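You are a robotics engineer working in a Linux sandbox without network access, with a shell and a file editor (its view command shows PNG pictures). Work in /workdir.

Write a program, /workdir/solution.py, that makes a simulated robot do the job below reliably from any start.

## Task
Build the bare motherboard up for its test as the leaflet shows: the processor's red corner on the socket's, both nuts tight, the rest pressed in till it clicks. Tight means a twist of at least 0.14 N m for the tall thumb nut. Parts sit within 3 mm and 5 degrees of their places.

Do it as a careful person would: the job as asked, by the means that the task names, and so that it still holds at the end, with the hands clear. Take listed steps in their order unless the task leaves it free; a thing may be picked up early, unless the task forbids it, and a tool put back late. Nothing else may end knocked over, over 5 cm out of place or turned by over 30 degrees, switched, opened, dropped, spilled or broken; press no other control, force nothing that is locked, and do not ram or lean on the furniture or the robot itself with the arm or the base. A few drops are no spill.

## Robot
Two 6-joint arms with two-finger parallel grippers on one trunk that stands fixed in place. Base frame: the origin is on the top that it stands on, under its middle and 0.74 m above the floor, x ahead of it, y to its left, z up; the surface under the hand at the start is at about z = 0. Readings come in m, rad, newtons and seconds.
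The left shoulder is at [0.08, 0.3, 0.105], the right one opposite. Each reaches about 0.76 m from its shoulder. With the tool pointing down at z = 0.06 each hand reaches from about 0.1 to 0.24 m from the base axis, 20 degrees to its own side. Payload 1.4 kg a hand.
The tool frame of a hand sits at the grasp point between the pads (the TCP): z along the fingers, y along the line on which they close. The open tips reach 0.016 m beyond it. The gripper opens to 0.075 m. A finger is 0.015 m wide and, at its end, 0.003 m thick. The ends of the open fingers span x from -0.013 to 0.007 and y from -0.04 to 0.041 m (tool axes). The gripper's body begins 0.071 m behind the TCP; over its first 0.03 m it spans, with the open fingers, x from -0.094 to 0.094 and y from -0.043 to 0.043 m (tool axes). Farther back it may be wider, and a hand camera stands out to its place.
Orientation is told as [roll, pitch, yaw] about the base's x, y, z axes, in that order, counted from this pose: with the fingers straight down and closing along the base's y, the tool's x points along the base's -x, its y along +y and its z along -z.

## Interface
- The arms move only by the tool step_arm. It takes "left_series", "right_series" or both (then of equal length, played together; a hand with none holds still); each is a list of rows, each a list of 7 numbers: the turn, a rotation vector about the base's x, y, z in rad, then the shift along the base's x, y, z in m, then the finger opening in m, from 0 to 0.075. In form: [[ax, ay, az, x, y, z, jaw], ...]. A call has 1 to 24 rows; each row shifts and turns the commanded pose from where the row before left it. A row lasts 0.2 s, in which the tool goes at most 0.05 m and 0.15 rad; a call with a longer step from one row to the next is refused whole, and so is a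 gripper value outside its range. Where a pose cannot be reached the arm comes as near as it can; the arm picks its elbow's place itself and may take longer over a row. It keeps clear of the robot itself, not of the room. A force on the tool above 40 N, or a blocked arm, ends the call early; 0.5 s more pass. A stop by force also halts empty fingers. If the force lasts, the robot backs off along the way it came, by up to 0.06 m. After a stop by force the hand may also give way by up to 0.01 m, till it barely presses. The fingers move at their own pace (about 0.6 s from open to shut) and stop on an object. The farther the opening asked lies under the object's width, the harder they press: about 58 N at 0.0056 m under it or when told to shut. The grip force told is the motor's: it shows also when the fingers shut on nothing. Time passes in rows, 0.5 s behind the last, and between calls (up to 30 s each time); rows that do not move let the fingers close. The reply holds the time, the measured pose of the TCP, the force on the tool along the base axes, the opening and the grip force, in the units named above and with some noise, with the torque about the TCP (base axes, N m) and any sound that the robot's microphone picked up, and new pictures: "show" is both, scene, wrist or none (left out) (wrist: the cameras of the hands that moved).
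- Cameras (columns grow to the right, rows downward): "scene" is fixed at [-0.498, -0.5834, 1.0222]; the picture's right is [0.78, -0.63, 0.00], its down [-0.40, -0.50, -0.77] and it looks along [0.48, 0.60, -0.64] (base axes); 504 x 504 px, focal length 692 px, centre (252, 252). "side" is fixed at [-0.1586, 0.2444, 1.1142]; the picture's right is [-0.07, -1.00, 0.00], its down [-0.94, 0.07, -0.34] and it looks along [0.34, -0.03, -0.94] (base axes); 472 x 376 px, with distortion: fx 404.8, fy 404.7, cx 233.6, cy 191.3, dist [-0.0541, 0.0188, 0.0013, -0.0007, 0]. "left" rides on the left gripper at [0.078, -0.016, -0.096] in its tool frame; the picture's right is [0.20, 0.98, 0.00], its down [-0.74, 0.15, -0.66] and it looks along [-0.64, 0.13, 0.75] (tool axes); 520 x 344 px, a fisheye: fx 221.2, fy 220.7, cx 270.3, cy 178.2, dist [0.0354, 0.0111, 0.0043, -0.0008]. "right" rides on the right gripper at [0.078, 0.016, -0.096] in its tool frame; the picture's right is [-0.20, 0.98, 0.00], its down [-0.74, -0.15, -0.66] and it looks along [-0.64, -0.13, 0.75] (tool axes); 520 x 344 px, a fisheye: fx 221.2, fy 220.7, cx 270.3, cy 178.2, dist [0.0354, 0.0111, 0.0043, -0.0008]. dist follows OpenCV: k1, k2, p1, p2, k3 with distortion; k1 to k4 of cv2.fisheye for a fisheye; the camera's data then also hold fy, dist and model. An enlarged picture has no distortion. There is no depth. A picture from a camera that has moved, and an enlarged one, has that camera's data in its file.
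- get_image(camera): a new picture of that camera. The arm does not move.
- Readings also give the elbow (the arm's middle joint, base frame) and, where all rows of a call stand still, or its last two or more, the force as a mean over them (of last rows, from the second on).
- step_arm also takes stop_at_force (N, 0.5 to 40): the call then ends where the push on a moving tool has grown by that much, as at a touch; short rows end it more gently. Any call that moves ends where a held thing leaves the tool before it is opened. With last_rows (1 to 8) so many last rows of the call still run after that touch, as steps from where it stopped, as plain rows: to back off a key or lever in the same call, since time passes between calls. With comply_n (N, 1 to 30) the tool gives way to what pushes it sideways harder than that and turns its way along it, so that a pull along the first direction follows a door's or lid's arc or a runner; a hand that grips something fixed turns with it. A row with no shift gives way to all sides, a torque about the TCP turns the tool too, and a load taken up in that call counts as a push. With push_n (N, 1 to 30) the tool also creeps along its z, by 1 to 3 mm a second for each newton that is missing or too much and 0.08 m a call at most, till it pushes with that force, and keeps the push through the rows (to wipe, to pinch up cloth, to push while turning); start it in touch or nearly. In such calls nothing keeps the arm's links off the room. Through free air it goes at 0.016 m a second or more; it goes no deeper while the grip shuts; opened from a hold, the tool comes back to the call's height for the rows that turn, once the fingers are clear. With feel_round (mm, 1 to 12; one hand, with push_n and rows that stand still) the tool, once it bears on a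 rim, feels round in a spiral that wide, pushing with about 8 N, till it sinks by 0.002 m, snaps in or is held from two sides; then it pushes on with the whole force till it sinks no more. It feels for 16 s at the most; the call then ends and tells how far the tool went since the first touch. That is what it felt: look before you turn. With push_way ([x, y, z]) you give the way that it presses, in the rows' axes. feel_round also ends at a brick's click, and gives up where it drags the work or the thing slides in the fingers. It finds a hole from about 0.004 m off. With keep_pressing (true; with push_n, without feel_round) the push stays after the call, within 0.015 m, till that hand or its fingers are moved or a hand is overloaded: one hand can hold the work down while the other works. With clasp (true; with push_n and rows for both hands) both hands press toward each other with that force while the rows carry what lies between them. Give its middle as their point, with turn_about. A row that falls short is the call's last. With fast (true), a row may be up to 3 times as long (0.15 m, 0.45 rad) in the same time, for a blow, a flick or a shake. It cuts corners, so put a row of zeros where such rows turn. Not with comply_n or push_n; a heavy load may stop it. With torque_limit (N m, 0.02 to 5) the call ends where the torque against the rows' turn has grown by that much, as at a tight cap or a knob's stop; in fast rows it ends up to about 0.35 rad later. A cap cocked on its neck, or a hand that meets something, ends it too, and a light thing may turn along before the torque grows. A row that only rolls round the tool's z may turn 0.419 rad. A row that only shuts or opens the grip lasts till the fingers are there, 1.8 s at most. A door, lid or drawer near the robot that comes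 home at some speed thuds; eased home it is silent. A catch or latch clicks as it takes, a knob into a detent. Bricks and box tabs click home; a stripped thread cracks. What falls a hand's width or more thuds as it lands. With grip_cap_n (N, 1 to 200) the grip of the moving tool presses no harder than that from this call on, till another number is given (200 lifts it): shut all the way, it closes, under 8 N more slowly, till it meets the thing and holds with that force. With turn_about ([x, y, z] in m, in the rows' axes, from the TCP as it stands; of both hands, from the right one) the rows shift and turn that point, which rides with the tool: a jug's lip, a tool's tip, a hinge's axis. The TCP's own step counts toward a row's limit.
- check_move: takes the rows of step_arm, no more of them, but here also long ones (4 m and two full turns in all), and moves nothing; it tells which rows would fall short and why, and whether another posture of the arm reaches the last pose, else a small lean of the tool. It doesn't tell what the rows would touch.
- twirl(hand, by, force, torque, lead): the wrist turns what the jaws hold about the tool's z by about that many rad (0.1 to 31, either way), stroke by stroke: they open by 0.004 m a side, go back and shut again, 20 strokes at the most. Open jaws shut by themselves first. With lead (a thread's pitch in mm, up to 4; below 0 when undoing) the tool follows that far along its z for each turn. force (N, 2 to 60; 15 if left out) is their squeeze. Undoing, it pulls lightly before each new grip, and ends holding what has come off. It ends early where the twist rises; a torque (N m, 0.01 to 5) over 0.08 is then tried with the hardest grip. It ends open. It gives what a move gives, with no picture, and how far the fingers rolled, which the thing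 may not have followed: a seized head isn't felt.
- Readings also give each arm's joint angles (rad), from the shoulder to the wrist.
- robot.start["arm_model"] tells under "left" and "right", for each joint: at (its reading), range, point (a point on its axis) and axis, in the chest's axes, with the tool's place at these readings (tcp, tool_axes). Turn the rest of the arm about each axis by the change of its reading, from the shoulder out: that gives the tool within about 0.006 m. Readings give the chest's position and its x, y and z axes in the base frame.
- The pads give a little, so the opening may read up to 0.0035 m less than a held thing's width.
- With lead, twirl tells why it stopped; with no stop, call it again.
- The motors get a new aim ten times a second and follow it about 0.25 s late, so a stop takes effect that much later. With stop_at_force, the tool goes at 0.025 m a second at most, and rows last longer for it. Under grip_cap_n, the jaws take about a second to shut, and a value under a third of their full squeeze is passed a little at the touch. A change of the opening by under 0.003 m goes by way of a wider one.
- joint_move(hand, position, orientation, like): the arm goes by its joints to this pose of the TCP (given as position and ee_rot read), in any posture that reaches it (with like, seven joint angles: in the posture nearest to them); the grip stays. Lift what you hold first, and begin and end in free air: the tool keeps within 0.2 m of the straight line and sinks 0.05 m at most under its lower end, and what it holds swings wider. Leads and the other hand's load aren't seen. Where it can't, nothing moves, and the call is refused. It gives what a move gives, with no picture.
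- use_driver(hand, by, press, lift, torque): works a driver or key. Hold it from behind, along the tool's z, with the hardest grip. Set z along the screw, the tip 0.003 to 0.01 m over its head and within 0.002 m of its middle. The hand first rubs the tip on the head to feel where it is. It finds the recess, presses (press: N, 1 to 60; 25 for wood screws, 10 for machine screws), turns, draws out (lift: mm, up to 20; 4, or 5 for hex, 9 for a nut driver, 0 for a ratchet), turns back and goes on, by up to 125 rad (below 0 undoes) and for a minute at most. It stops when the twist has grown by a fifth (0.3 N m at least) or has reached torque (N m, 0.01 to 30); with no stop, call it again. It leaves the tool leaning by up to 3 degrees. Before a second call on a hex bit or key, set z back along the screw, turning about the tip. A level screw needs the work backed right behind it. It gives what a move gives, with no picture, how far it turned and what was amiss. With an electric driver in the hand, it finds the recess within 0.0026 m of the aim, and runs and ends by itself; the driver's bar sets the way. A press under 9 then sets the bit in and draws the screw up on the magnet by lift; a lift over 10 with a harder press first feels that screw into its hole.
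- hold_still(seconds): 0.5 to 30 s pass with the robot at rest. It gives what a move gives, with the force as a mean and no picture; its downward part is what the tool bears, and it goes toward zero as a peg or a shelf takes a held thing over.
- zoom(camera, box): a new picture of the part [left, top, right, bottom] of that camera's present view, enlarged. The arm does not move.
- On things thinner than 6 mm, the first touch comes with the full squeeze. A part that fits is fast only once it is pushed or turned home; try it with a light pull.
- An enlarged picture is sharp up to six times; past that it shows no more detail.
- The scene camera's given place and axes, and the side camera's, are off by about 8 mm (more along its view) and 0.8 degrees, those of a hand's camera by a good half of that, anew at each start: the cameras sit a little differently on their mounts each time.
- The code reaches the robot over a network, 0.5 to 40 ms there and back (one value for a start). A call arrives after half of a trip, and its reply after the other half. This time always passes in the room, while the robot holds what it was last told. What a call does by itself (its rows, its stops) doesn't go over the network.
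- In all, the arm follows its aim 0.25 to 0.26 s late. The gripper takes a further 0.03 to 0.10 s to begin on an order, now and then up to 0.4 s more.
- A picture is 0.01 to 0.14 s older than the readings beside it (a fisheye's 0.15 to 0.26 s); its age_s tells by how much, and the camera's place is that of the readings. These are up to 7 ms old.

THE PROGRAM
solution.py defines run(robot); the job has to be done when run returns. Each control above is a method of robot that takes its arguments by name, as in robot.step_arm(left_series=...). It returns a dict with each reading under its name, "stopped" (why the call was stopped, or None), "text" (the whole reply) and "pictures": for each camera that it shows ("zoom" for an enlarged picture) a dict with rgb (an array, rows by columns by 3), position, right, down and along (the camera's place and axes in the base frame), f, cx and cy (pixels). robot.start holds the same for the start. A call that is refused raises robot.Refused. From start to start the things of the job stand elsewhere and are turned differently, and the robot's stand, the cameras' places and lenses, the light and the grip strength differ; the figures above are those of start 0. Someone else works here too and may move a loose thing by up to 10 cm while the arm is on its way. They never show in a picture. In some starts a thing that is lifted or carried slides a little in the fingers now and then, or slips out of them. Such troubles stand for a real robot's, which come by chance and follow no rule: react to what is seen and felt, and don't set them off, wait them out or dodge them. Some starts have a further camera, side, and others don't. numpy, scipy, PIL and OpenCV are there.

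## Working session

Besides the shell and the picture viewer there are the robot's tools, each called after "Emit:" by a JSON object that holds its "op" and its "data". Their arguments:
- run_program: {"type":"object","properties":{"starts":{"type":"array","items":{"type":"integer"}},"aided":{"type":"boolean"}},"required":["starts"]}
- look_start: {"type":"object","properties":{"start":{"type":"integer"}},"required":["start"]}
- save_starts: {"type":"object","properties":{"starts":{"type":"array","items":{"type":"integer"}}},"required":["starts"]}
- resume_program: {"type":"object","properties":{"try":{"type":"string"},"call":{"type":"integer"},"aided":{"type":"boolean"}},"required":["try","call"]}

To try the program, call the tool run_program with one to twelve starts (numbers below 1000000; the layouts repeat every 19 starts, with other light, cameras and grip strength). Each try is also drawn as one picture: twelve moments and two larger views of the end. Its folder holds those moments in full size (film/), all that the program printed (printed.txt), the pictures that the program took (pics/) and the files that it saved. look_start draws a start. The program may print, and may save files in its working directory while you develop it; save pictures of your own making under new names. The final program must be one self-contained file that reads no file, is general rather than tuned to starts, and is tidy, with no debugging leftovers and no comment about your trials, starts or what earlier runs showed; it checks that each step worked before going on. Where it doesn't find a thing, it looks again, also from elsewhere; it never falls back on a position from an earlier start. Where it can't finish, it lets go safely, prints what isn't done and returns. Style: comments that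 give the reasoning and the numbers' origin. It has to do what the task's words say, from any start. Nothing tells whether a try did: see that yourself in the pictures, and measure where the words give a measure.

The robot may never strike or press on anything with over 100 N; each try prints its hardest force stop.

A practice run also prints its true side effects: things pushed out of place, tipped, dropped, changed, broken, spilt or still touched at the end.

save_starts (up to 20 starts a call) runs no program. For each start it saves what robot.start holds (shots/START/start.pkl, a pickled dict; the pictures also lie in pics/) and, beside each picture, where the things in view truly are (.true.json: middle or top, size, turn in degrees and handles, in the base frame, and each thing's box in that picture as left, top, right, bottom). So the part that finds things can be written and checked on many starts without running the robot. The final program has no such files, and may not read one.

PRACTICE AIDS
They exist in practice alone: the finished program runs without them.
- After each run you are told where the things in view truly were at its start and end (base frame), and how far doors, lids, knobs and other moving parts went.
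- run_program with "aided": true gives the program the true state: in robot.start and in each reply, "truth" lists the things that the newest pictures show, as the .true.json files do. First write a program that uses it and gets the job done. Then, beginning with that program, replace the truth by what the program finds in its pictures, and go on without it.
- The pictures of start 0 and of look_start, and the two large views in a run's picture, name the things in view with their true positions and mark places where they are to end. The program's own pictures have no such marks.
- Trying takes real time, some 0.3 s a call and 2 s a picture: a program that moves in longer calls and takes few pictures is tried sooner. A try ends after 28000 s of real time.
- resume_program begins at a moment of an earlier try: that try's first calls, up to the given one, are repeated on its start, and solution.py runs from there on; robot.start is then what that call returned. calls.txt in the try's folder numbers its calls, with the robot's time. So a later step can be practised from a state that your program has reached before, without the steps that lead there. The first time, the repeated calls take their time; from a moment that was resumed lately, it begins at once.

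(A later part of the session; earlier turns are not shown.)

Emit:
{"op": "run_program", "data": {"starts": [209,210,211,212,214,215,216,217,218,225], "aided": false}}

```text
start 209: the program ran to its end; ended at 1928 s after 1429 calls; force stops 0; side effects: none; picture: runs/023_start209/film.png
truly, at the start (base frame, m): test processor middle [0.215, 0.097, 0.027], turned -90.0 degrees; socket frame middle [0.283, 0.007, 0.023], turned -90.0 degrees; heat sink cooler middle [0.36, 0.007, 0.028], turned -90.0 degrees; tall thumb nut middle [0.139, 0.142, 0.019], turned 41.0 degrees; tall thumb nut middle [0.126, 0.092, 0.019], turned -109.0 degrees; clip-on fan middle [0.16, -0.03, 0.015], turned 94.0 degrees; silver memory stick middle [0.469, 0.03, 0.031], turned -90.0 degrees; silver memory stick middle [0.427, 0.03, 0.031], turned -90.0 degrees; graphics card middle [0.254, 0.637, 0.014], turned -90.0 degrees; network card middle [0.113, 0.446, 0.004], turned -22.0 degrees; square heat sink middle [0.324, 0.662, 0.009], turned 48.0 degrees; long heat sink middle [0.393, 0.668, 0.011], turned 114.0 degrees; boot stick middle [0.445, 0.447, 0.035], turned -90.0 degrees; buzzer middle [0.34, 0.641, 0.012], turned 65.0 degrees; start button plug middle [0.191, 0.272, 0.025], turned 15.0 degrees; test stand motherboard middle [0.33, 0.275, 0.034], turned -90.0 degrees
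truly, at the end (base frame, m): test processor middle [0.336, 0.235, 0.038], turned -90.0 degrees; socket frame middle [0.336, 0.235, 0.036], turned 90.0 degrees; heat sink cooler middle [0.336, 0.235, 0.056], turned -90.0 degrees; tall thumb nut middle [0.336, 0.279, 0.065], turned 104.0 degrees; tall thumb nut middle [0.336, 0.191, 0.065], turned -27.0 degrees; clip-on fan middle [0.336, 0.235, 0.076], turned 180.0 degrees; silver memory stick middle [0.255, 0.235, 0.05], turned -90.0 degrees; silver memory stick middle [0.278, 0.235, 0.05], turned -90.0 degrees; graphics card middle [0.357, 0.339, 0.068], turned -90.0 degrees; network card middle [0.385, 0.375, 0.062], turned -90.0 degrees; square heat sink middle [0.262, 0.361, 0.041], turned 90.0 degrees; long heat sink middle [0.385, 0.235, 0.044], turned -90.0 degrees; boot stick middle [0.308, 0.311, 0.054], turned 90.0 degrees; buzzer middle [0.252, 0.325, 0.044], turned -90.0 degrees; start button plug middle [0.312, 0.376, 0.045], turned 90.0 degrees; blue staff t-shirt middle [0.327, -0.215, 0.044], its own corners (two of the hem, then the upper outer ends) [[0.233, -0.223, 0.003], [0.337, -0.197, 0.002], [0.246, -0.344, 0.012], [0.258, -0.156, 0.001]], the middle of its top edge [0.437, -0.247, 0.005], 12% lying open
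At 1492 s, fitting the buzzer: something keeps the fingers from it
At 1564 s, fitting the buzzer: something keeps the fingers from it
The board is built up.

start 210: the program ran to its end; ended at 1895 s after 1243 calls; force stops 0; side effects: none; picture: runs/023_start210/film.png
truly, at the start (base frame, m): test processor middle [0.215, -0.103, 0.027], turned -90.0 degrees; socket frame middle [0.283, -0.193, 0.023], turned -90.0 degrees; heat sink cooler middle [0.36, -0.193, 0.028], turned -90.0 degrees; tall thumb nut middle [0.15, 0.087, 0.019], turned -119.0 degrees; tall thumb nut middle [0.16, -0.157, 0.019], turned -167.0 degrees; clip-on fan middle [0.157, -0.269, 0.015], turned 171.0 degrees; silver memory stick middle [0.469, -0.17, 0.031], turned -90.0 degrees; silver memory stick middle [0.427, -0.17, 0.031], turned -90.0 degrees; graphics card middle [0.467, 0.116, 0.018], turned 89.0 degrees; network card middle [0.45, 0.409, 0.014], turned -90.0 degrees; square heat sink middle [0.326, 0.427, 0.015], turned 82.0 degrees; long heat sink middle [0.284, 0.363, 0.023], turned -17.0 degrees; boot stick middle [0.445, 0.247, 0.035], turned -90.0 degrees; buzzer middle [0.398, -0.083, 0.024], turned 163.0 degrees; start button plug middle [0.115, 0.238, 0.013], turned 113.0 degrees; blue staff t-shirt middle [0.327, -0.415, 0.044], its own corners (two of the hem, then the upper outer ends) [[0.233, -0.423, 0.003], [0.337, -0.397, 0.002], [0.246, -0.544, 0.012], [0.258, -0.356, 0.001]], the middle of its top edge [0.437, -0.447, 0.005], 12% lying open
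truly, at the end (base frame, m): test processor middle [0.335, 0.035, 0.038], turned -90.0 degrees; socket frame middle [0.335, 0.035, 0.036], turned -90.0 degrees; heat sink cooler middle [0.335, 0.035, 0.056], turned -90.0 degrees; tall thumb nut middle [0.336, 0.079, 0.065], turned 89.0 degrees; tall thumb nut middle [0.336, -0.009, 0.065], turned -59.0 degrees; clip-on fan middle [0.132, -0.347, 0.008], turned -178.0 degrees; silver memory stick middle [0.468, -0.17, 0.031], turned -90.0 degrees; silver memory stick middle [0.426, -0.17, 0.031], turned -90.0 degrees; graphics card middle [0.467, 0.116, 0.018], turned 89.0 degrees; network card middle [0.45, 0.412, 0.013], turned -90.0 degrees; square heat sink middle [0.262, 0.161, 0.041], turned -90.0 degrees; long heat sink middle [0.385, 0.035, 0.044], turned -90.0 degrees; boot stick middle [0.445, 0.247, 0.035], turned -90.0 degrees; buzzer middle [0.398, -0.083, 0.024], turned 163.0 degrees; start button plug middle [0.115, 0.238, 0.013], turned 113.0 degrees; blue staff t-shirt middle [0.327, -0.415, 0.044], its own corners (two of the hem, then the upper outer ends) [[0.233, -0.423, 0.003], [0.337, -0.397, 0.002], [0.246, -0.544, 0.012], [0.258, -0.356, 0.001]], the middle of its top edge [0.437, -0.447, 0.005], 12% lying open
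At 1492 s, fitting the fan: no hand gets at it
At 1537 s, fitting the fan: no hand gets at it
At 1577 s, fitting the fan: no hand gets at it
At 1614 s, fitting the fan: no hand gets at it
At 1654 s, fitting the fan: no hand gets at it
At 1727 s, fitting the fan: something keeps the fingers from it
At 1750 s, fitting the fan: no hand gets at it
At 1788 s, fitting the fan: no hand gets at it
At 1825 s, fitting the fan: no hand gets at it
At 1868 s, fitting the fan: no hand gets at it
Not done: fitting the fan, fitting the memory stick, fitting the memory stick, fitting the boot stick, fitting the start button, fitting the buzzer, fitting the graphics card, fitting the network card

start 211: the program ran to its end; ended at 2257 s after 1835 calls; force stops 0; side effects: none; picture: runs/023_start211/film.png
truly, at the start (base frame, m): test processor middle [0.215, -0.103, 0.027], turned -90.0 degrees; socket frame middle [0.283, -0.193, 0.023], turned -90.0 degrees; heat sink cooler middle [0.36, -0.193, 0.028], turned -90.0 degrees; tall thumb nut middle [0.156, -0.225, 0.019], turned 145.0 degrees; tall thumb nut middle [0.092, 0.176, 0.007], turned 80.0 degrees; clip-on fan middle [0.148, -0.104, 0.014], turned -143.0 degrees; silver memory stick middle [0.469, -0.17, 0.031], turned -90.0 degrees; silver memory stick middle [0.427, -0.17, 0.031], turned -90.0 degrees; graphics card middle [0.398, 0.473, 0.01], turned -120.0 degrees; network card middle [0.465, 0.144, 0.017], turned -180.0 degrees; square heat sink middle [0.278, 0.316, 0.021], turned 0.0 degrees; long heat sink middle [0.182, 0.382, 0.023], turned 98.0 degrees; boot stick middle [0.445, 0.247, 0.035], turned -90.0 degrees; buzzer middle [0.167, 0.018, 0.012], turned 41.0 degrees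; start button plug middle [0.26, 0.407, 0.025], turned 94.0 degrees; blue staff t-shirt middle [0.327, -0.415, 0.044], its own corners (two of the hem, then the upper outer ends) [[0.233, -0.423, 0.003], [0.337, -0.397, 0.002], [0.246, -0.544, 0.012], [0.258, -0.356, 0.001]], the middle of its top edge [0.437, -0.447, 0.005], 12% lying open
truly, at the end (base frame, m): test processor middle [0.335, 0.035, 0.038], turned -90.0 degrees; socket frame middle [0.335, 0.035, 0.036], turned -90.0 degrees; heat sink cooler middle [0.335, 0.035, 0.057], turned -90.0 degrees; tall thumb nut middle [0.336, -0.009, 0.066], turned 18.0 degrees; tall thumb nut middle [0.336, 0.079, 0.065], turned -143.0 degrees; clip-on fan middle [0.335, 0.035, 0.076], turned -90.0 degrees; silver memory stick middle [0.255, 0.035, 0.05], turned -90.0 degrees; silver memory stick middle [0.278, 0.035, 0.05], turned -90.0 degrees; graphics card middle [0.356, 0.139, 0.068], turned -90.0 degrees; network card middle [0.385, 0.175, 0.062], turned -90.0 degrees; square heat sink middle [0.262, 0.161, 0.041], turned -90.0 degrees; long heat sink middle [0.385, 0.035, 0.044], turned -89.0 degrees; boot stick middle [0.307, 0.111, 0.054], turned -90.0 degrees; buzzer middle [0.252, 0.125, 0.044], turned 90.0 degrees; start button plug middle [0.312, 0.176, 0.045], turned -90.0 degrees; blue staff t-shirt middle [0.327, -0.415, 0.044], its own corners (two of the hem, then the upper outer ends) [[0.233, -0.423, 0.003], [0.337, -0.397, 0.002], [0.246, -0.544, 0.012], [0.258, -0.356, 0.001]], the middle of its top edge [0.437, -0.447, 0.005], 12% lying open
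The board is built up.

start 212: the program ran to its end; ended at 2215 s after 1767 calls; force stops 0; side effects: none; picture: runs/023_start212/film.png
truly, at the start (base frame, m): test processor middle [0.215, -0.103, 0.027], turned -90.0 degrees; socket frame middle [0.283, -0.193, 0.023], turned -90.0 degrees; heat sink cooler middle [0.152, -0.198, 0.019], turned 109.0 degrees; tall thumb nut middle [0.17, 0.093, 0.019], turned -115.0 degrees; tall thumb nut middle [0.165, -0.004, 0.019], turned -145.0 degrees; clip-on fan middle [0.532, -0.189, 0.008], turned -134.0 degrees; silver memory stick middle [0.469, -0.17, 0.031], turned -90.0 degrees; silver memory stick middle [0.427, -0.17, 0.031], turned -90.0 degrees; graphics card middle [0.327, 0.462, 0.01], turned -54.0 degrees; network card middle [0.478, 0.094, 0.016], turned 90.0 degrees; square heat sink middle [0.155, 0.159, 0.016], turned -4.0 degrees; long heat sink middle [0.155, 0.221, 0.018], turned 171.0 degrees; boot stick middle [0.445, 0.247, 0.035], turned -90.0 degrees; buzzer middle [0.24, 0.333, 0.024], turned -102.0 degrees; start button plug middle [0.37, 0.314, 0.025], turned 171.0 degrees; blue staff t-shirt middle [0.327, -0.415, 0.044], its own corners (two of the hem, then the upper outer ends) [[0.233, -0.423, 0.003], [0.337, -0.397, 0.002], [0.246, -0.544, 0.012], [0.258, -0.356, 0.001]], the middle of its top edge [0.437, -0.447, 0.005], 12% lying open
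truly, at the end (base frame, m): test processor middle [0.336, 0.035, 0.038], turned -90.0 degrees; socket frame middle [0.335, 0.036, 0.036], turned -90.0 degrees; heat sink cooler middle [0.335, 0.035, 0.057], turned -90.0 degrees; tall thumb nut middle [0.336, 0.079, 0.065], turned 18.0 degrees; tall thumb nut middle [0.336, -0.009, 0.065], turned 73.0 degrees; clip-on fan middle [0.335, 0.035, 0.076], turned 0.0 degrees; silver memory stick middle [0.255, 0.035, 0.05], turned -90.0 degrees; silver memory stick middle [0.278, 0.035, 0.05], turned -90.0 degrees; graphics card middle [0.356, 0.14, 0.068], turned -90.0 degrees; network card middle [0.385, 0.175, 0.062], turned -90.0 degrees; square heat sink middle [0.262, 0.161, 0.041], turned -90.0 degrees; long heat sink middle [0.385, 0.035, 0.044], turned -90.0 degrees; boot stick middle [0.308, 0.11, 0.054], turned 90.0 degrees; buzzer middle [0.252, 0.125, 0.044], turned -90.0 degrees; start button plug middle [0.312, 0.176, 0.046], turned 90.0 degrees; blue staff t-shirt middle [0.327, -0.415, 0.044], its own corners (two of the hem, then the upper outer ends) [[0.233, -0.423, 0.003], [0.337, -0.397, 0.002], [0.246, -0.544, 0.012], [0.258, -0.356, 0.001]], the middle of its top edge [0.437, -0.447, 0.005], 12% lying open
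At 424 s, fitting the processor: it is not in its seat
At 558 s, fitting the cooler: something keeps the fingers from it
At 579 s, fitting the cooler: something keeps the fingers from it
The board is built up.

start 214: the program ran to its end; ended at 1906 s after 1485 calls; force stops 0; side effects: none; picture: runs/023_start214/film.png
truly, at the start (base frame, m): test processor middle [0.215, -0.103, 0.027], turned -90.0 degrees; socket frame middle [0.283, -0.193, 0.023], turned -90.0 degrees; heat sink cooler middle [0.541, -0.225, 0.016], turned -107.0 degrees; tall thumb nut middle [0.477, -0.044, 0.031], turned 124.0 degrees; tall thumb nut middle [0.374, -0.2, 0.031], turned -161.0 degrees; clip-on fan middle [0.153, -0.138, 0.015], turned -50.0 degrees; silver memory stick middle [0.469, -0.17, 0.031], turned -90.0 degrees; silver memory stick middle [0.427, -0.17, 0.031], turned -90.0 degrees; graphics card middle [0.248, 0.297, 0.018], turned 30.0 degrees; network card middle [0.214, 0.465, 0.005], turned -135.0 degrees; square heat sink middle [0.194, 0.105, 0.021], turned -13.0 degrees; long heat sink middle [0.152, 0.336, 0.011], turned 57.0 degrees; boot stick middle [0.445, 0.247, 0.035], turned -90.0 degrees; buzzer middle [0.252, 0.235, 0.024], turned 11.0 degrees; start button plug middle [0.426, 0.297, 0.025], turned -1.0 degrees; blue staff t-shirt middle [0.327, -0.415, 0.044], its own corners (two of the hem, then the upper outer ends) [[0.233, -0.423, 0.003], [0.337, -0.397, 0.002], [0.246, -0.544, 0.012], [0.258, -0.356, 0.001]], the middle of its top edge [0.437, -0.447, 0.005], 12% lying open
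truly, at the end (base frame, m): test processor middle [0.336, 0.035, 0.038], turned -90.0 degrees; socket frame middle [0.335, 0.035, 0.036], turned -90.0 degrees; heat sink cooler middle [0.335, 0.035, 0.056], turned -90.0 degrees; tall thumb nut middle [0.336, -0.009, 0.065], turned -91.0 degrees; tall thumb nut middle [0.336, 0.079, 0.064], turned -20.0 degrees; clip-on fan middle [0.335, 0.035, 0.076], turned -90.0 degrees; silver memory stick middle [0.255, 0.035, 0.05], turned -90.0 degrees; silver memory stick middle [0.278, 0.035, 0.05], turned -90.0 degrees; graphics card middle [0.357, 0.14, 0.068], turned -90.0 degrees; network card middle [0.384, 0.175, 0.062], turned -90.0 degrees; square heat sink middle [0.262, 0.161, 0.041], turned 90.0 degrees; long heat sink middle [0.385, 0.035, 0.044], turned 90.0 degrees; boot stick middle [0.308, 0.111, 0.054], turned -90.0 degrees; buzzer middle [0.252, 0.125, 0.044], turned -90.0 degrees; start button plug middle [0.312, 0.176, 0.045], turned -91.0 degrees; blue staff t-shirt middle [0.327, -0.415, 0.044], its own corners (two of the hem, then the upper outer ends) [[0.233, -0.423, 0.003], [0.337, -0.397, 0.002], [0.246, -0.544, 0.012], [0.258, -0.356, 0.001]], the middle of its top edge [0.437, -0.447, 0.005], 12% lying open
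The board is built up.

start 215: the program ran to its end; ended at 2048 s after 1638 calls; force stops 0; side effects: none; picture: runs/023_start215/film.png
truly, at the start (base frame, m): test processor middle [0.215, -0.103, 0.027], turned -90.0 degrees; socket frame middle [0.283, -0.193, 0.023], turned -90.0 degrees; heat sink cooler middle [0.36, -0.193, 0.028], turned -90.0 degrees; tall thumb nut middle [0.36, -0.27, 0.019], turned 69.0 degrees; tall thumb nut middle [0.283, 0.233, 0.031], turned 134.0 degrees; clip-on fan middle [0.2, -0.237, 0.02], turned -14.0 degrees; silver memory stick middle [0.469, -0.17, 0.031], turned -90.0 degrees; silver memory stick middle [0.427, -0.17, 0.031], turned -90.0 degrees; graphics card middle [0.396, 0.445, 0.018], turned 90.0 degrees; network card middle [0.167, 0.117, 0.014], turned 20.0 degrees; square heat sink middle [0.19, 0.294, 0.021], turned 144.0 degrees; long heat sink middle [0.475, 0.181, 0.023], turned 74.0 degrees; boot stick middle [0.445, 0.247, 0.035], turned -90.0 degrees; buzzer middle [0.313, 0.448, 0.012], turned -179.0 degrees; start button plug middle [0.186, 0.025, 0.025], turned 12.0 degrees; blue staff t-shirt middle [0.327, -0.415, 0.044], its own corners (two of the hem, then the upper outer ends) [[0.233, -0.423, 0.003], [0.337, -0.397, 0.002], [0.246, -0.544, 0.012], [0.258, -0.356, 0.001]], the middle of its top edge [0.437, -0.447, 0.005], 12% lying open
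truly, at the end (base frame, m): test processor middle [0.336, 0.035, 0.038], turned -90.0 degrees; socket frame middle [0.335, 0.035, 0.036], turned -90.0 degrees; heat sink cooler middle [0.335, 0.035, 0.056], turned -90.0 degrees; tall thumb nut middle [0.336, -0.009, 0.065], turned -115.0 degrees; tall thumb nut middle [0.336, 0.079, 0.064], turned -146.0 degrees; clip-on fan middle [0.335, 0.035, 0.076], turned 0.0 degrees; silver memory stick middle [0.255, 0.035, 0.05], turned -90.0 degrees; silver memory stick middle [0.278, 0.035, 0.05], turned -90.0 degrees; graphics card middle [0.357, 0.139, 0.068], turned -90.0 degrees; network card middle [0.385, 0.175, 0.062], turned -90.0 degrees; square heat sink middle [0.262, 0.161, 0.041], turned 90.0 degrees; long heat sink middle [0.385, 0.035, 0.044], turned -90.0 degrees; boot stick middle [0.308, 0.111, 0.054], turned 91.0 degrees; buzzer middle [0.252, 0.125, 0.044], turned 90.0 degrees; start button plug middle [0.312, 0.176, 0.045], turned -90.0 degrees; blue staff t-shirt middle [0.327, -0.415, 0.044], its own corners (two of the hem, then the upper outer ends) [[0.233, -0.423, 0.003], [0.337, -0.397, 0.002], [0.246, -0.544, 0.012], [0.258, -0.356, 0.001]], the middle of its top edge [0.437, -0.447, 0.005], 12% lying open
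At 542 s, fitting the cooler: it is not in its seat
The board is built up.

start 216: the program ran to its end; ended at 1758 s after 1344 calls; force stops 0; side effects: none; picture: runs/023_start216/film.png
truly, at the start (base frame, m): test processor middle [0.165, -0.253, 0.027], turned -90.0 degrees; socket frame middle [0.233, -0.343, 0.023], turned -90.0 degrees; heat sink cooler middle [0.31, -0.343, 0.028], turned -90.0 degrees; tall thumb nut middle [0.093, -0.161, 0.019], turned 119.0 degrees; tall thumb nut middle [0.148, -0.142, 0.031], turned 14.0 degrees; clip-on fan middle [0.39, -0.424, 0.016], turned 89.0 degrees; silver memory stick middle [0.419, -0.32, 0.031], turned -90.0 degrees; silver memory stick middle [0.377, -0.32, 0.031], turned -90.0 degrees; graphics card middle [0.3, 0.261, 0.022], turned 106.0 degrees; network card middle [0.42, -0.156, 0.016], turned -106.0 degrees; square heat sink middle [0.252, 0.104, 0.021], turned 60.0 degrees; long heat sink middle [0.162, 0.104, 0.023], turned -143.0 degrees; boot stick middle [0.395, 0.097, 0.035], turned -90.0 degrees; buzzer middle [0.176, 0.222, 0.024], turned -159.0 degrees; start button plug middle [0.43, 0.118, 0.025], turned 10.0 degrees; motherboard leaflet middle [0.561, -0.084, 0.133], turned -90.0 degrees
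truly, at the end (base frame, m): test processor middle [0.286, -0.115, 0.038], turned -90.0 degrees; socket frame middle [0.285, -0.115, 0.036], turned 90.0 degrees; heat sink cooler middle [0.285, -0.116, 0.056], turned -90.0 degrees; tall thumb nut middle [0.286, -0.159, 0.065], turned 134.0 degrees; tall thumb nut middle [0.286, -0.071, 0.064], turned 26.0 degrees; clip-on fan middle [0.285, -0.116, 0.076], turned -180.0 degrees; silver memory stick middle [0.205, -0.115, 0.05], turned -90.0 degrees; silver memory stick middle [0.228, -0.115, 0.05], turned -90.0 degrees; graphics card middle [0.307, -0.011, 0.068], turned -90.0 degrees; network card middle [0.334, 0.025, 0.062], turned -90.0 degrees; square heat sink middle [0.212, 0.011, 0.041], turned 90.0 degrees; long heat sink middle [0.335, -0.115, 0.044], turned -90.0 degrees; boot stick middle [0.258, -0.039, 0.054], turned -90.0 degrees; buzzer middle [0.202, -0.025, 0.044], turned 90.0 degrees; start button plug middle [0.262, 0.026, 0.045], turned -90.0 degrees; test stand motherboard middle [0.28, -0.075, 0.034], turned -90.0 degrees
At 370 s, fitting the processor: something keeps the fingers from it
The board is built up.

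start 217: the program ran to its end; ended at 2187 s after 1753 calls; force stops 0; side effects: none; picture: runs/023_start217/film.png
truly, at the start (base frame, m): test processor middle [0.215, -0.103, 0.027], turned -90.0 degrees; socket frame middle [0.283, -0.193, 0.023], turned -90.0 degrees; heat sink cooler middle [0.36, -0.193, 0.028], turned -90.0 degrees; tall thumb nut middle [0.321, -0.275, 0.019], turned 36.0 degrees; tall thumb nut middle [0.186, 0.068, 0.031], turned -110.0 degrees; clip-on fan middle [0.186, -0.28, 0.016], turned 162.0 degrees; silver memory stick middle [0.469, -0.17, 0.031], turned -90.0 degrees; silver memory stick middle [0.427, -0.17, 0.031], turned -90.0 degrees; graphics card middle [0.318, 0.287, 0.023], turned -161.0 degrees; network card middle [0.497, 0.349, 0.016], turned 162.0 degrees; square heat sink middle [0.14, 0.294, 0.009], turned 104.0 degrees; long heat sink middle [0.351, 0.423, 0.021], turned -97.0 degrees; boot stick middle [0.445, 0.247, 0.035], turned -90.0 degrees; buzzer middle [0.184, 0.425, 0.012], turned 150.0 degrees; start button plug middle [0.169, 0.005, 0.013], turned 131.0 degrees; blue staff t-shirt middle [0.327, -0.415, 0.044], its own corners (two of the hem, then the upper outer ends) [[0.233, -0.423, 0.003], [0.337, -0.397, 0.002], [0.246, -0.544, 0.012], [0.258, -0.356, 0.001]], the middle of its top edge [0.437, -0.447, 0.005], 12% lying open
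truly, at the end (base frame, m): test processor middle [0.336, 0.036, 0.038], turned -90.0 degrees; socket frame middle [0.336, 0.035, 0.036], turned -90.0 degrees; heat sink cooler middle [0.336, 0.035, 0.057], turned -90.0 degrees; tall thumb nut middle [0.336, -0.009, 0.065], turned -116.0 degrees; tall thumb nut middle [0.336, 0.079, 0.065], turned 42.0 degrees; clip-on fan middle [0.336, 0.035, 0.076], turned 90.0 degrees; silver memory stick middle [0.255, 0.035, 0.05], turned -90.0 degrees; silver memory stick middle [0.278, 0.035, 0.05], turned -90.0 degrees; graphics card middle [0.357, 0.138, 0.068], turned -90.0 degrees; network card middle [0.385, 0.175, 0.062], turned -90.0 degrees; square heat sink middle [0.262, 0.161, 0.041], turned -90.0 degrees; long heat sink middle [0.385, 0.035, 0.044], turned 90.0 degrees; boot stick middle [0.308, 0.111, 0.054], turned -91.0 degrees; buzzer middle [0.252, 0.125, 0.044], turned 89.0 degrees; start button plug middle [0.312, 0.176, 0.045], turned 90.0 degrees; blue staff t-shirt middle [0.327, -0.415, 0.044], its own corners (two of the hem, then the upper outer ends) [[0.233, -0.423, 0.003], [0.337, -0.397, 0.002], [0.246, -0.544, 0.012], [0.258, -0.356, 0.001]], the middle of its top edge [0.437, -0.447, 0.005], 12% lying open
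At 1927 s, fitting the graphics card: it has slipped out of the fingers
At 2037 s, fitting the network card: something keeps the fingers from it
The board is built up.

start 218: the program ran to its end; ended at 1918 s after 1496 calls; force stops 0; side effects: none; picture: runs/023_start218/film.png
truly, at the start (base frame, m): test processor middle [0.215, 0.097, 0.027], turned -90.0 degrees; socket frame middle [0.283, 0.007, 0.023], turned -90.0 degrees; heat sink cooler middle [0.36, 0.007, 0.028], turned -90.0 degrees; tall thumb nut middle [0.18, 0.177, 0.031], turned 50.0 degrees; tall thumb nut middle [0.188, 0.028, 0.031], turned -28.0 degrees; clip-on fan middle [0.191, -0.044, 0.02], turned -175.0 degrees; silver memory stick middle [0.469, 0.03, 0.031], turned -90.0 degrees; silver memory stick middle [0.427, 0.03, 0.031], turned -90.0 degrees; graphics card middle [0.17, 0.553, 0.014], turned 0.0 degrees; network card middle [0.147, 0.44, 0.005], turned -98.0 degrees; square heat sink middle [0.196, 0.308, 0.021], turned -168.0 degrees; long heat sink middle [0.308, 0.639, 0.017], turned 94.0 degrees; boot stick middle [0.445, 0.447, 0.035], turned -90.0 degrees; start button plug middle [0.492, 0.47, 0.025], turned 90.0 degrees; test stand motherboard middle [0.33, 0.275, 0.034], turned -90.0 degrees; green job board middle [0.335, 0.275, 0.021], turned -90.0 degrees
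truly, at the end (base frame, m): test processor middle [0.336, 0.235, 0.038], turned -90.0 degrees; socket frame middle [0.335, 0.235, 0.036], turned 90.0 degrees; heat sink cooler middle [0.336, 0.236, 0.056], turned -90.0 degrees; tall thumb nut middle [0.336, 0.191, 0.065], turned -136.0 degrees; tall thumb nut middle [0.336, 0.279, 0.065], turned 39.0 degrees; clip-on fan middle [0.336, 0.236, 0.076], turned -90.0 degrees; silver memory stick middle [0.255, 0.235, 0.05], turned -90.0 degrees; silver memory stick middle [0.278, 0.235, 0.05], turned -90.0 degrees; graphics card middle [0.356, 0.339, 0.069], turned -90.0 degrees; network card middle [0.385, 0.375, 0.062], turned -90.0 degrees; square heat sink middle [0.262, 0.361, 0.041], turned -90.0 degrees; long heat sink middle [0.385, 0.235, 0.044], turned -90.0 degrees; boot stick middle [0.308, 0.312, 0.055], turned 90.0 degrees; buzzer middle [0.252, 0.325, 0.044], turned -90.0 degrees; start button plug middle [0.312, 0.376, 0.045], turned 90.0 degrees; blue staff t-shirt middle [0.327, -0.215, 0.044], its own corners (two of the hem, then the upper outer ends) [[0.233, -0.223, 0.003], [0.337, -0.197, 0.002], [0.246, -0.344, 0.012], [0.258, -0.156, 0.001]], the middle of its top edge [0.437, -0.247, 0.005], 12% lying open
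At 1509 s, fitting the buzzer: it is not where it was seen
The board is built up.

start 225: the program ran to its end; ended at 1531 s after 1184 calls; force stops 0; side effects: none; picture: runs/023_start225/film.png
truly, at the start (base frame, m): test processor middle [0.215, -0.203, 0.027], turned -90.0 degrees; socket frame middle [0.283, -0.293, 0.023], turned -90.0 degrees; heat sink cooler middle [0.36, -0.293, 0.028], turned -90.0 degrees; tall thumb nut middle [0.48, 0.092, 0.031], turned -176.0 degrees; tall thumb nut middle [0.16, -0.079, 0.019], turned 95.0 degrees; clip-on fan middle [0.21, -0.381, 0.015], turned -109.0 degrees; silver memory stick middle [0.469, -0.27, 0.031], turned -90.0 degrees; silver memory stick middle [0.427, -0.27, 0.031], turned -90.0 degrees; graphics card middle [0.165, 0.269, 0.018], turned 180.0 degrees; network card middle [0.411, 0.318, 0.032], turned 121.0 degrees; square heat sink middle [0.184, -0.027, 0.021], turned -67.0 degrees; long heat sink middle [0.196, 0.078, 0.023], turned -115.0 degrees; boot stick middle [0.445, 0.147, 0.035], turned -90.0 degrees; buzzer middle [0.352, 0.347, 0.012], turned 5.0 degrees; start button plug middle [0.491, -0.001, 0.025], turned 170.0 degrees; blue staff t-shirt middle [0.327, -0.515, 0.044], its own corners (two of the hem, then the upper outer ends) [[0.233, -0.523, 0.003], [0.337, -0.497, 0.002], [0.246, -0.644, 0.012], [0.258, -0.456, 0.001]], the middle of its top edge [0.437, -0.547, 0.005], 12% lying open
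truly, at the end (base frame, m): socket frame middle [0.336, -0.065, 0.036], turned 90.0 degrees; heat sink cooler middle [0.335, -0.066, 0.058], turned -90.0 degrees; tall thumb nut middle [0.336, -0.109, 0.066], turned -180.0 degrees; tall thumb nut middle [0.336, -0.021, 0.066], turned 81.0 degrees; clip-on fan middle [0.335, -0.066, 0.078], turned -90.0 degrees; silver memory stick middle [0.255, -0.065, 0.05], turned -90.0 degrees; silver memory stick middle [0.278, -0.065, 0.05], turned -90.0 degrees; graphics card middle [0.357, 0.039, 0.068], turned -90.0 degrees; network card middle [0.384, 0.075, 0.062], turned -90.0 degrees; square heat sink middle [0.262, 0.061, 0.041], turned -90.0 degrees; long heat sink middle [0.385, -0.065, 0.044], turned -90.0 degrees; boot stick middle [0.308, 0.01, 0.054], turned -91.0 degrees; buzzer middle [0.252, 0.025, 0.044], turned -90.0 degrees; start button plug middle [0.312, 0.076, 0.045], turned 89.0 degrees; blue staff t-shirt middle [0.327, -0.515, 0.044], its own corners (two of the hem, then the upper outer ends) [[0.233, -0.523, 0.003], [0.337, -0.497, 0.002], [0.246, -0.644, 0.012], [0.258, -0.456, 0.001]], the middle of its top edge [0.437, -0.547, 0.005], 12% lying open; test stand motherboard middle [0.33, -0.025, 0.034], turned -90.0 degrees
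The board is built up.
```

```bash
cd /workdir; cp solution.py fallback_023.py; ls runs/023_start210 runs/023_start210/film; ls runs/023_start210/pics | wc -l; for d in runs/023_start*; do echo $d $(stat -c %y $d/solution.py | cut -c12-19) $(stat -c %y $d/calls.txt | cut -c12-19) $(ls -t --full-time $d/pics | sed -n '2p;$p' | awk '{print substr($7,1,8)}'); done; head -5 runs/023_start210/calls.txt | cut -c1-300; tail -3 runs/023_start210/calls.txt | cut -c1-300
```

```text
runs/023_start210:
calls.txt
film
film.png
pics
printed.txt
solution.py

runs/023_start210/film:
00_0s.png
01_53s.png
02_113s.png
03_180s.png
04_310s.png
05_477s.png
06_653s.png
07_857s.png
08_1056s.png
09_1299s.png
10_1604s.png
11_1895s.png
318
runs/023_start209 18:19:56 00:00:00 00:00:00 00:00:00
runs/023_start210 18:17:47 00:00:00 00:00:00 00:00:00
runs/023_start211 18:17:45 00:00:00 00:00:00 00:00:00
runs/023_start212 18:17:04 00:00:00 00:00:00 00:00:00
runs/023_start214 18:18:29 00:00:00 00:00:00 00:00:00
runs/023_start215 18:17:04 00:00:00 00:00:00 00:00:00
runs/023_start216 18:17:03 00:00:00 00:00:00 00:00:00
runs/023_start217 18:18:27 00:00:00 00:00:00 00:00:00
runs/023_start218 18:18:48 00:00:00 00:00:00 00:00:00
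runs/023_start225 18:17:03 00:00:00 00:00:00 00:00:00
1 1.4 s step_arm
2 2.4 s hold_still
3 2.4 s zoom
4 3.8 s step_arm
5 4.8 s hold_still
1241 1867.8 s hold_still
1242 1867.8 s zoom
1243 1894.9 s step_arm
```

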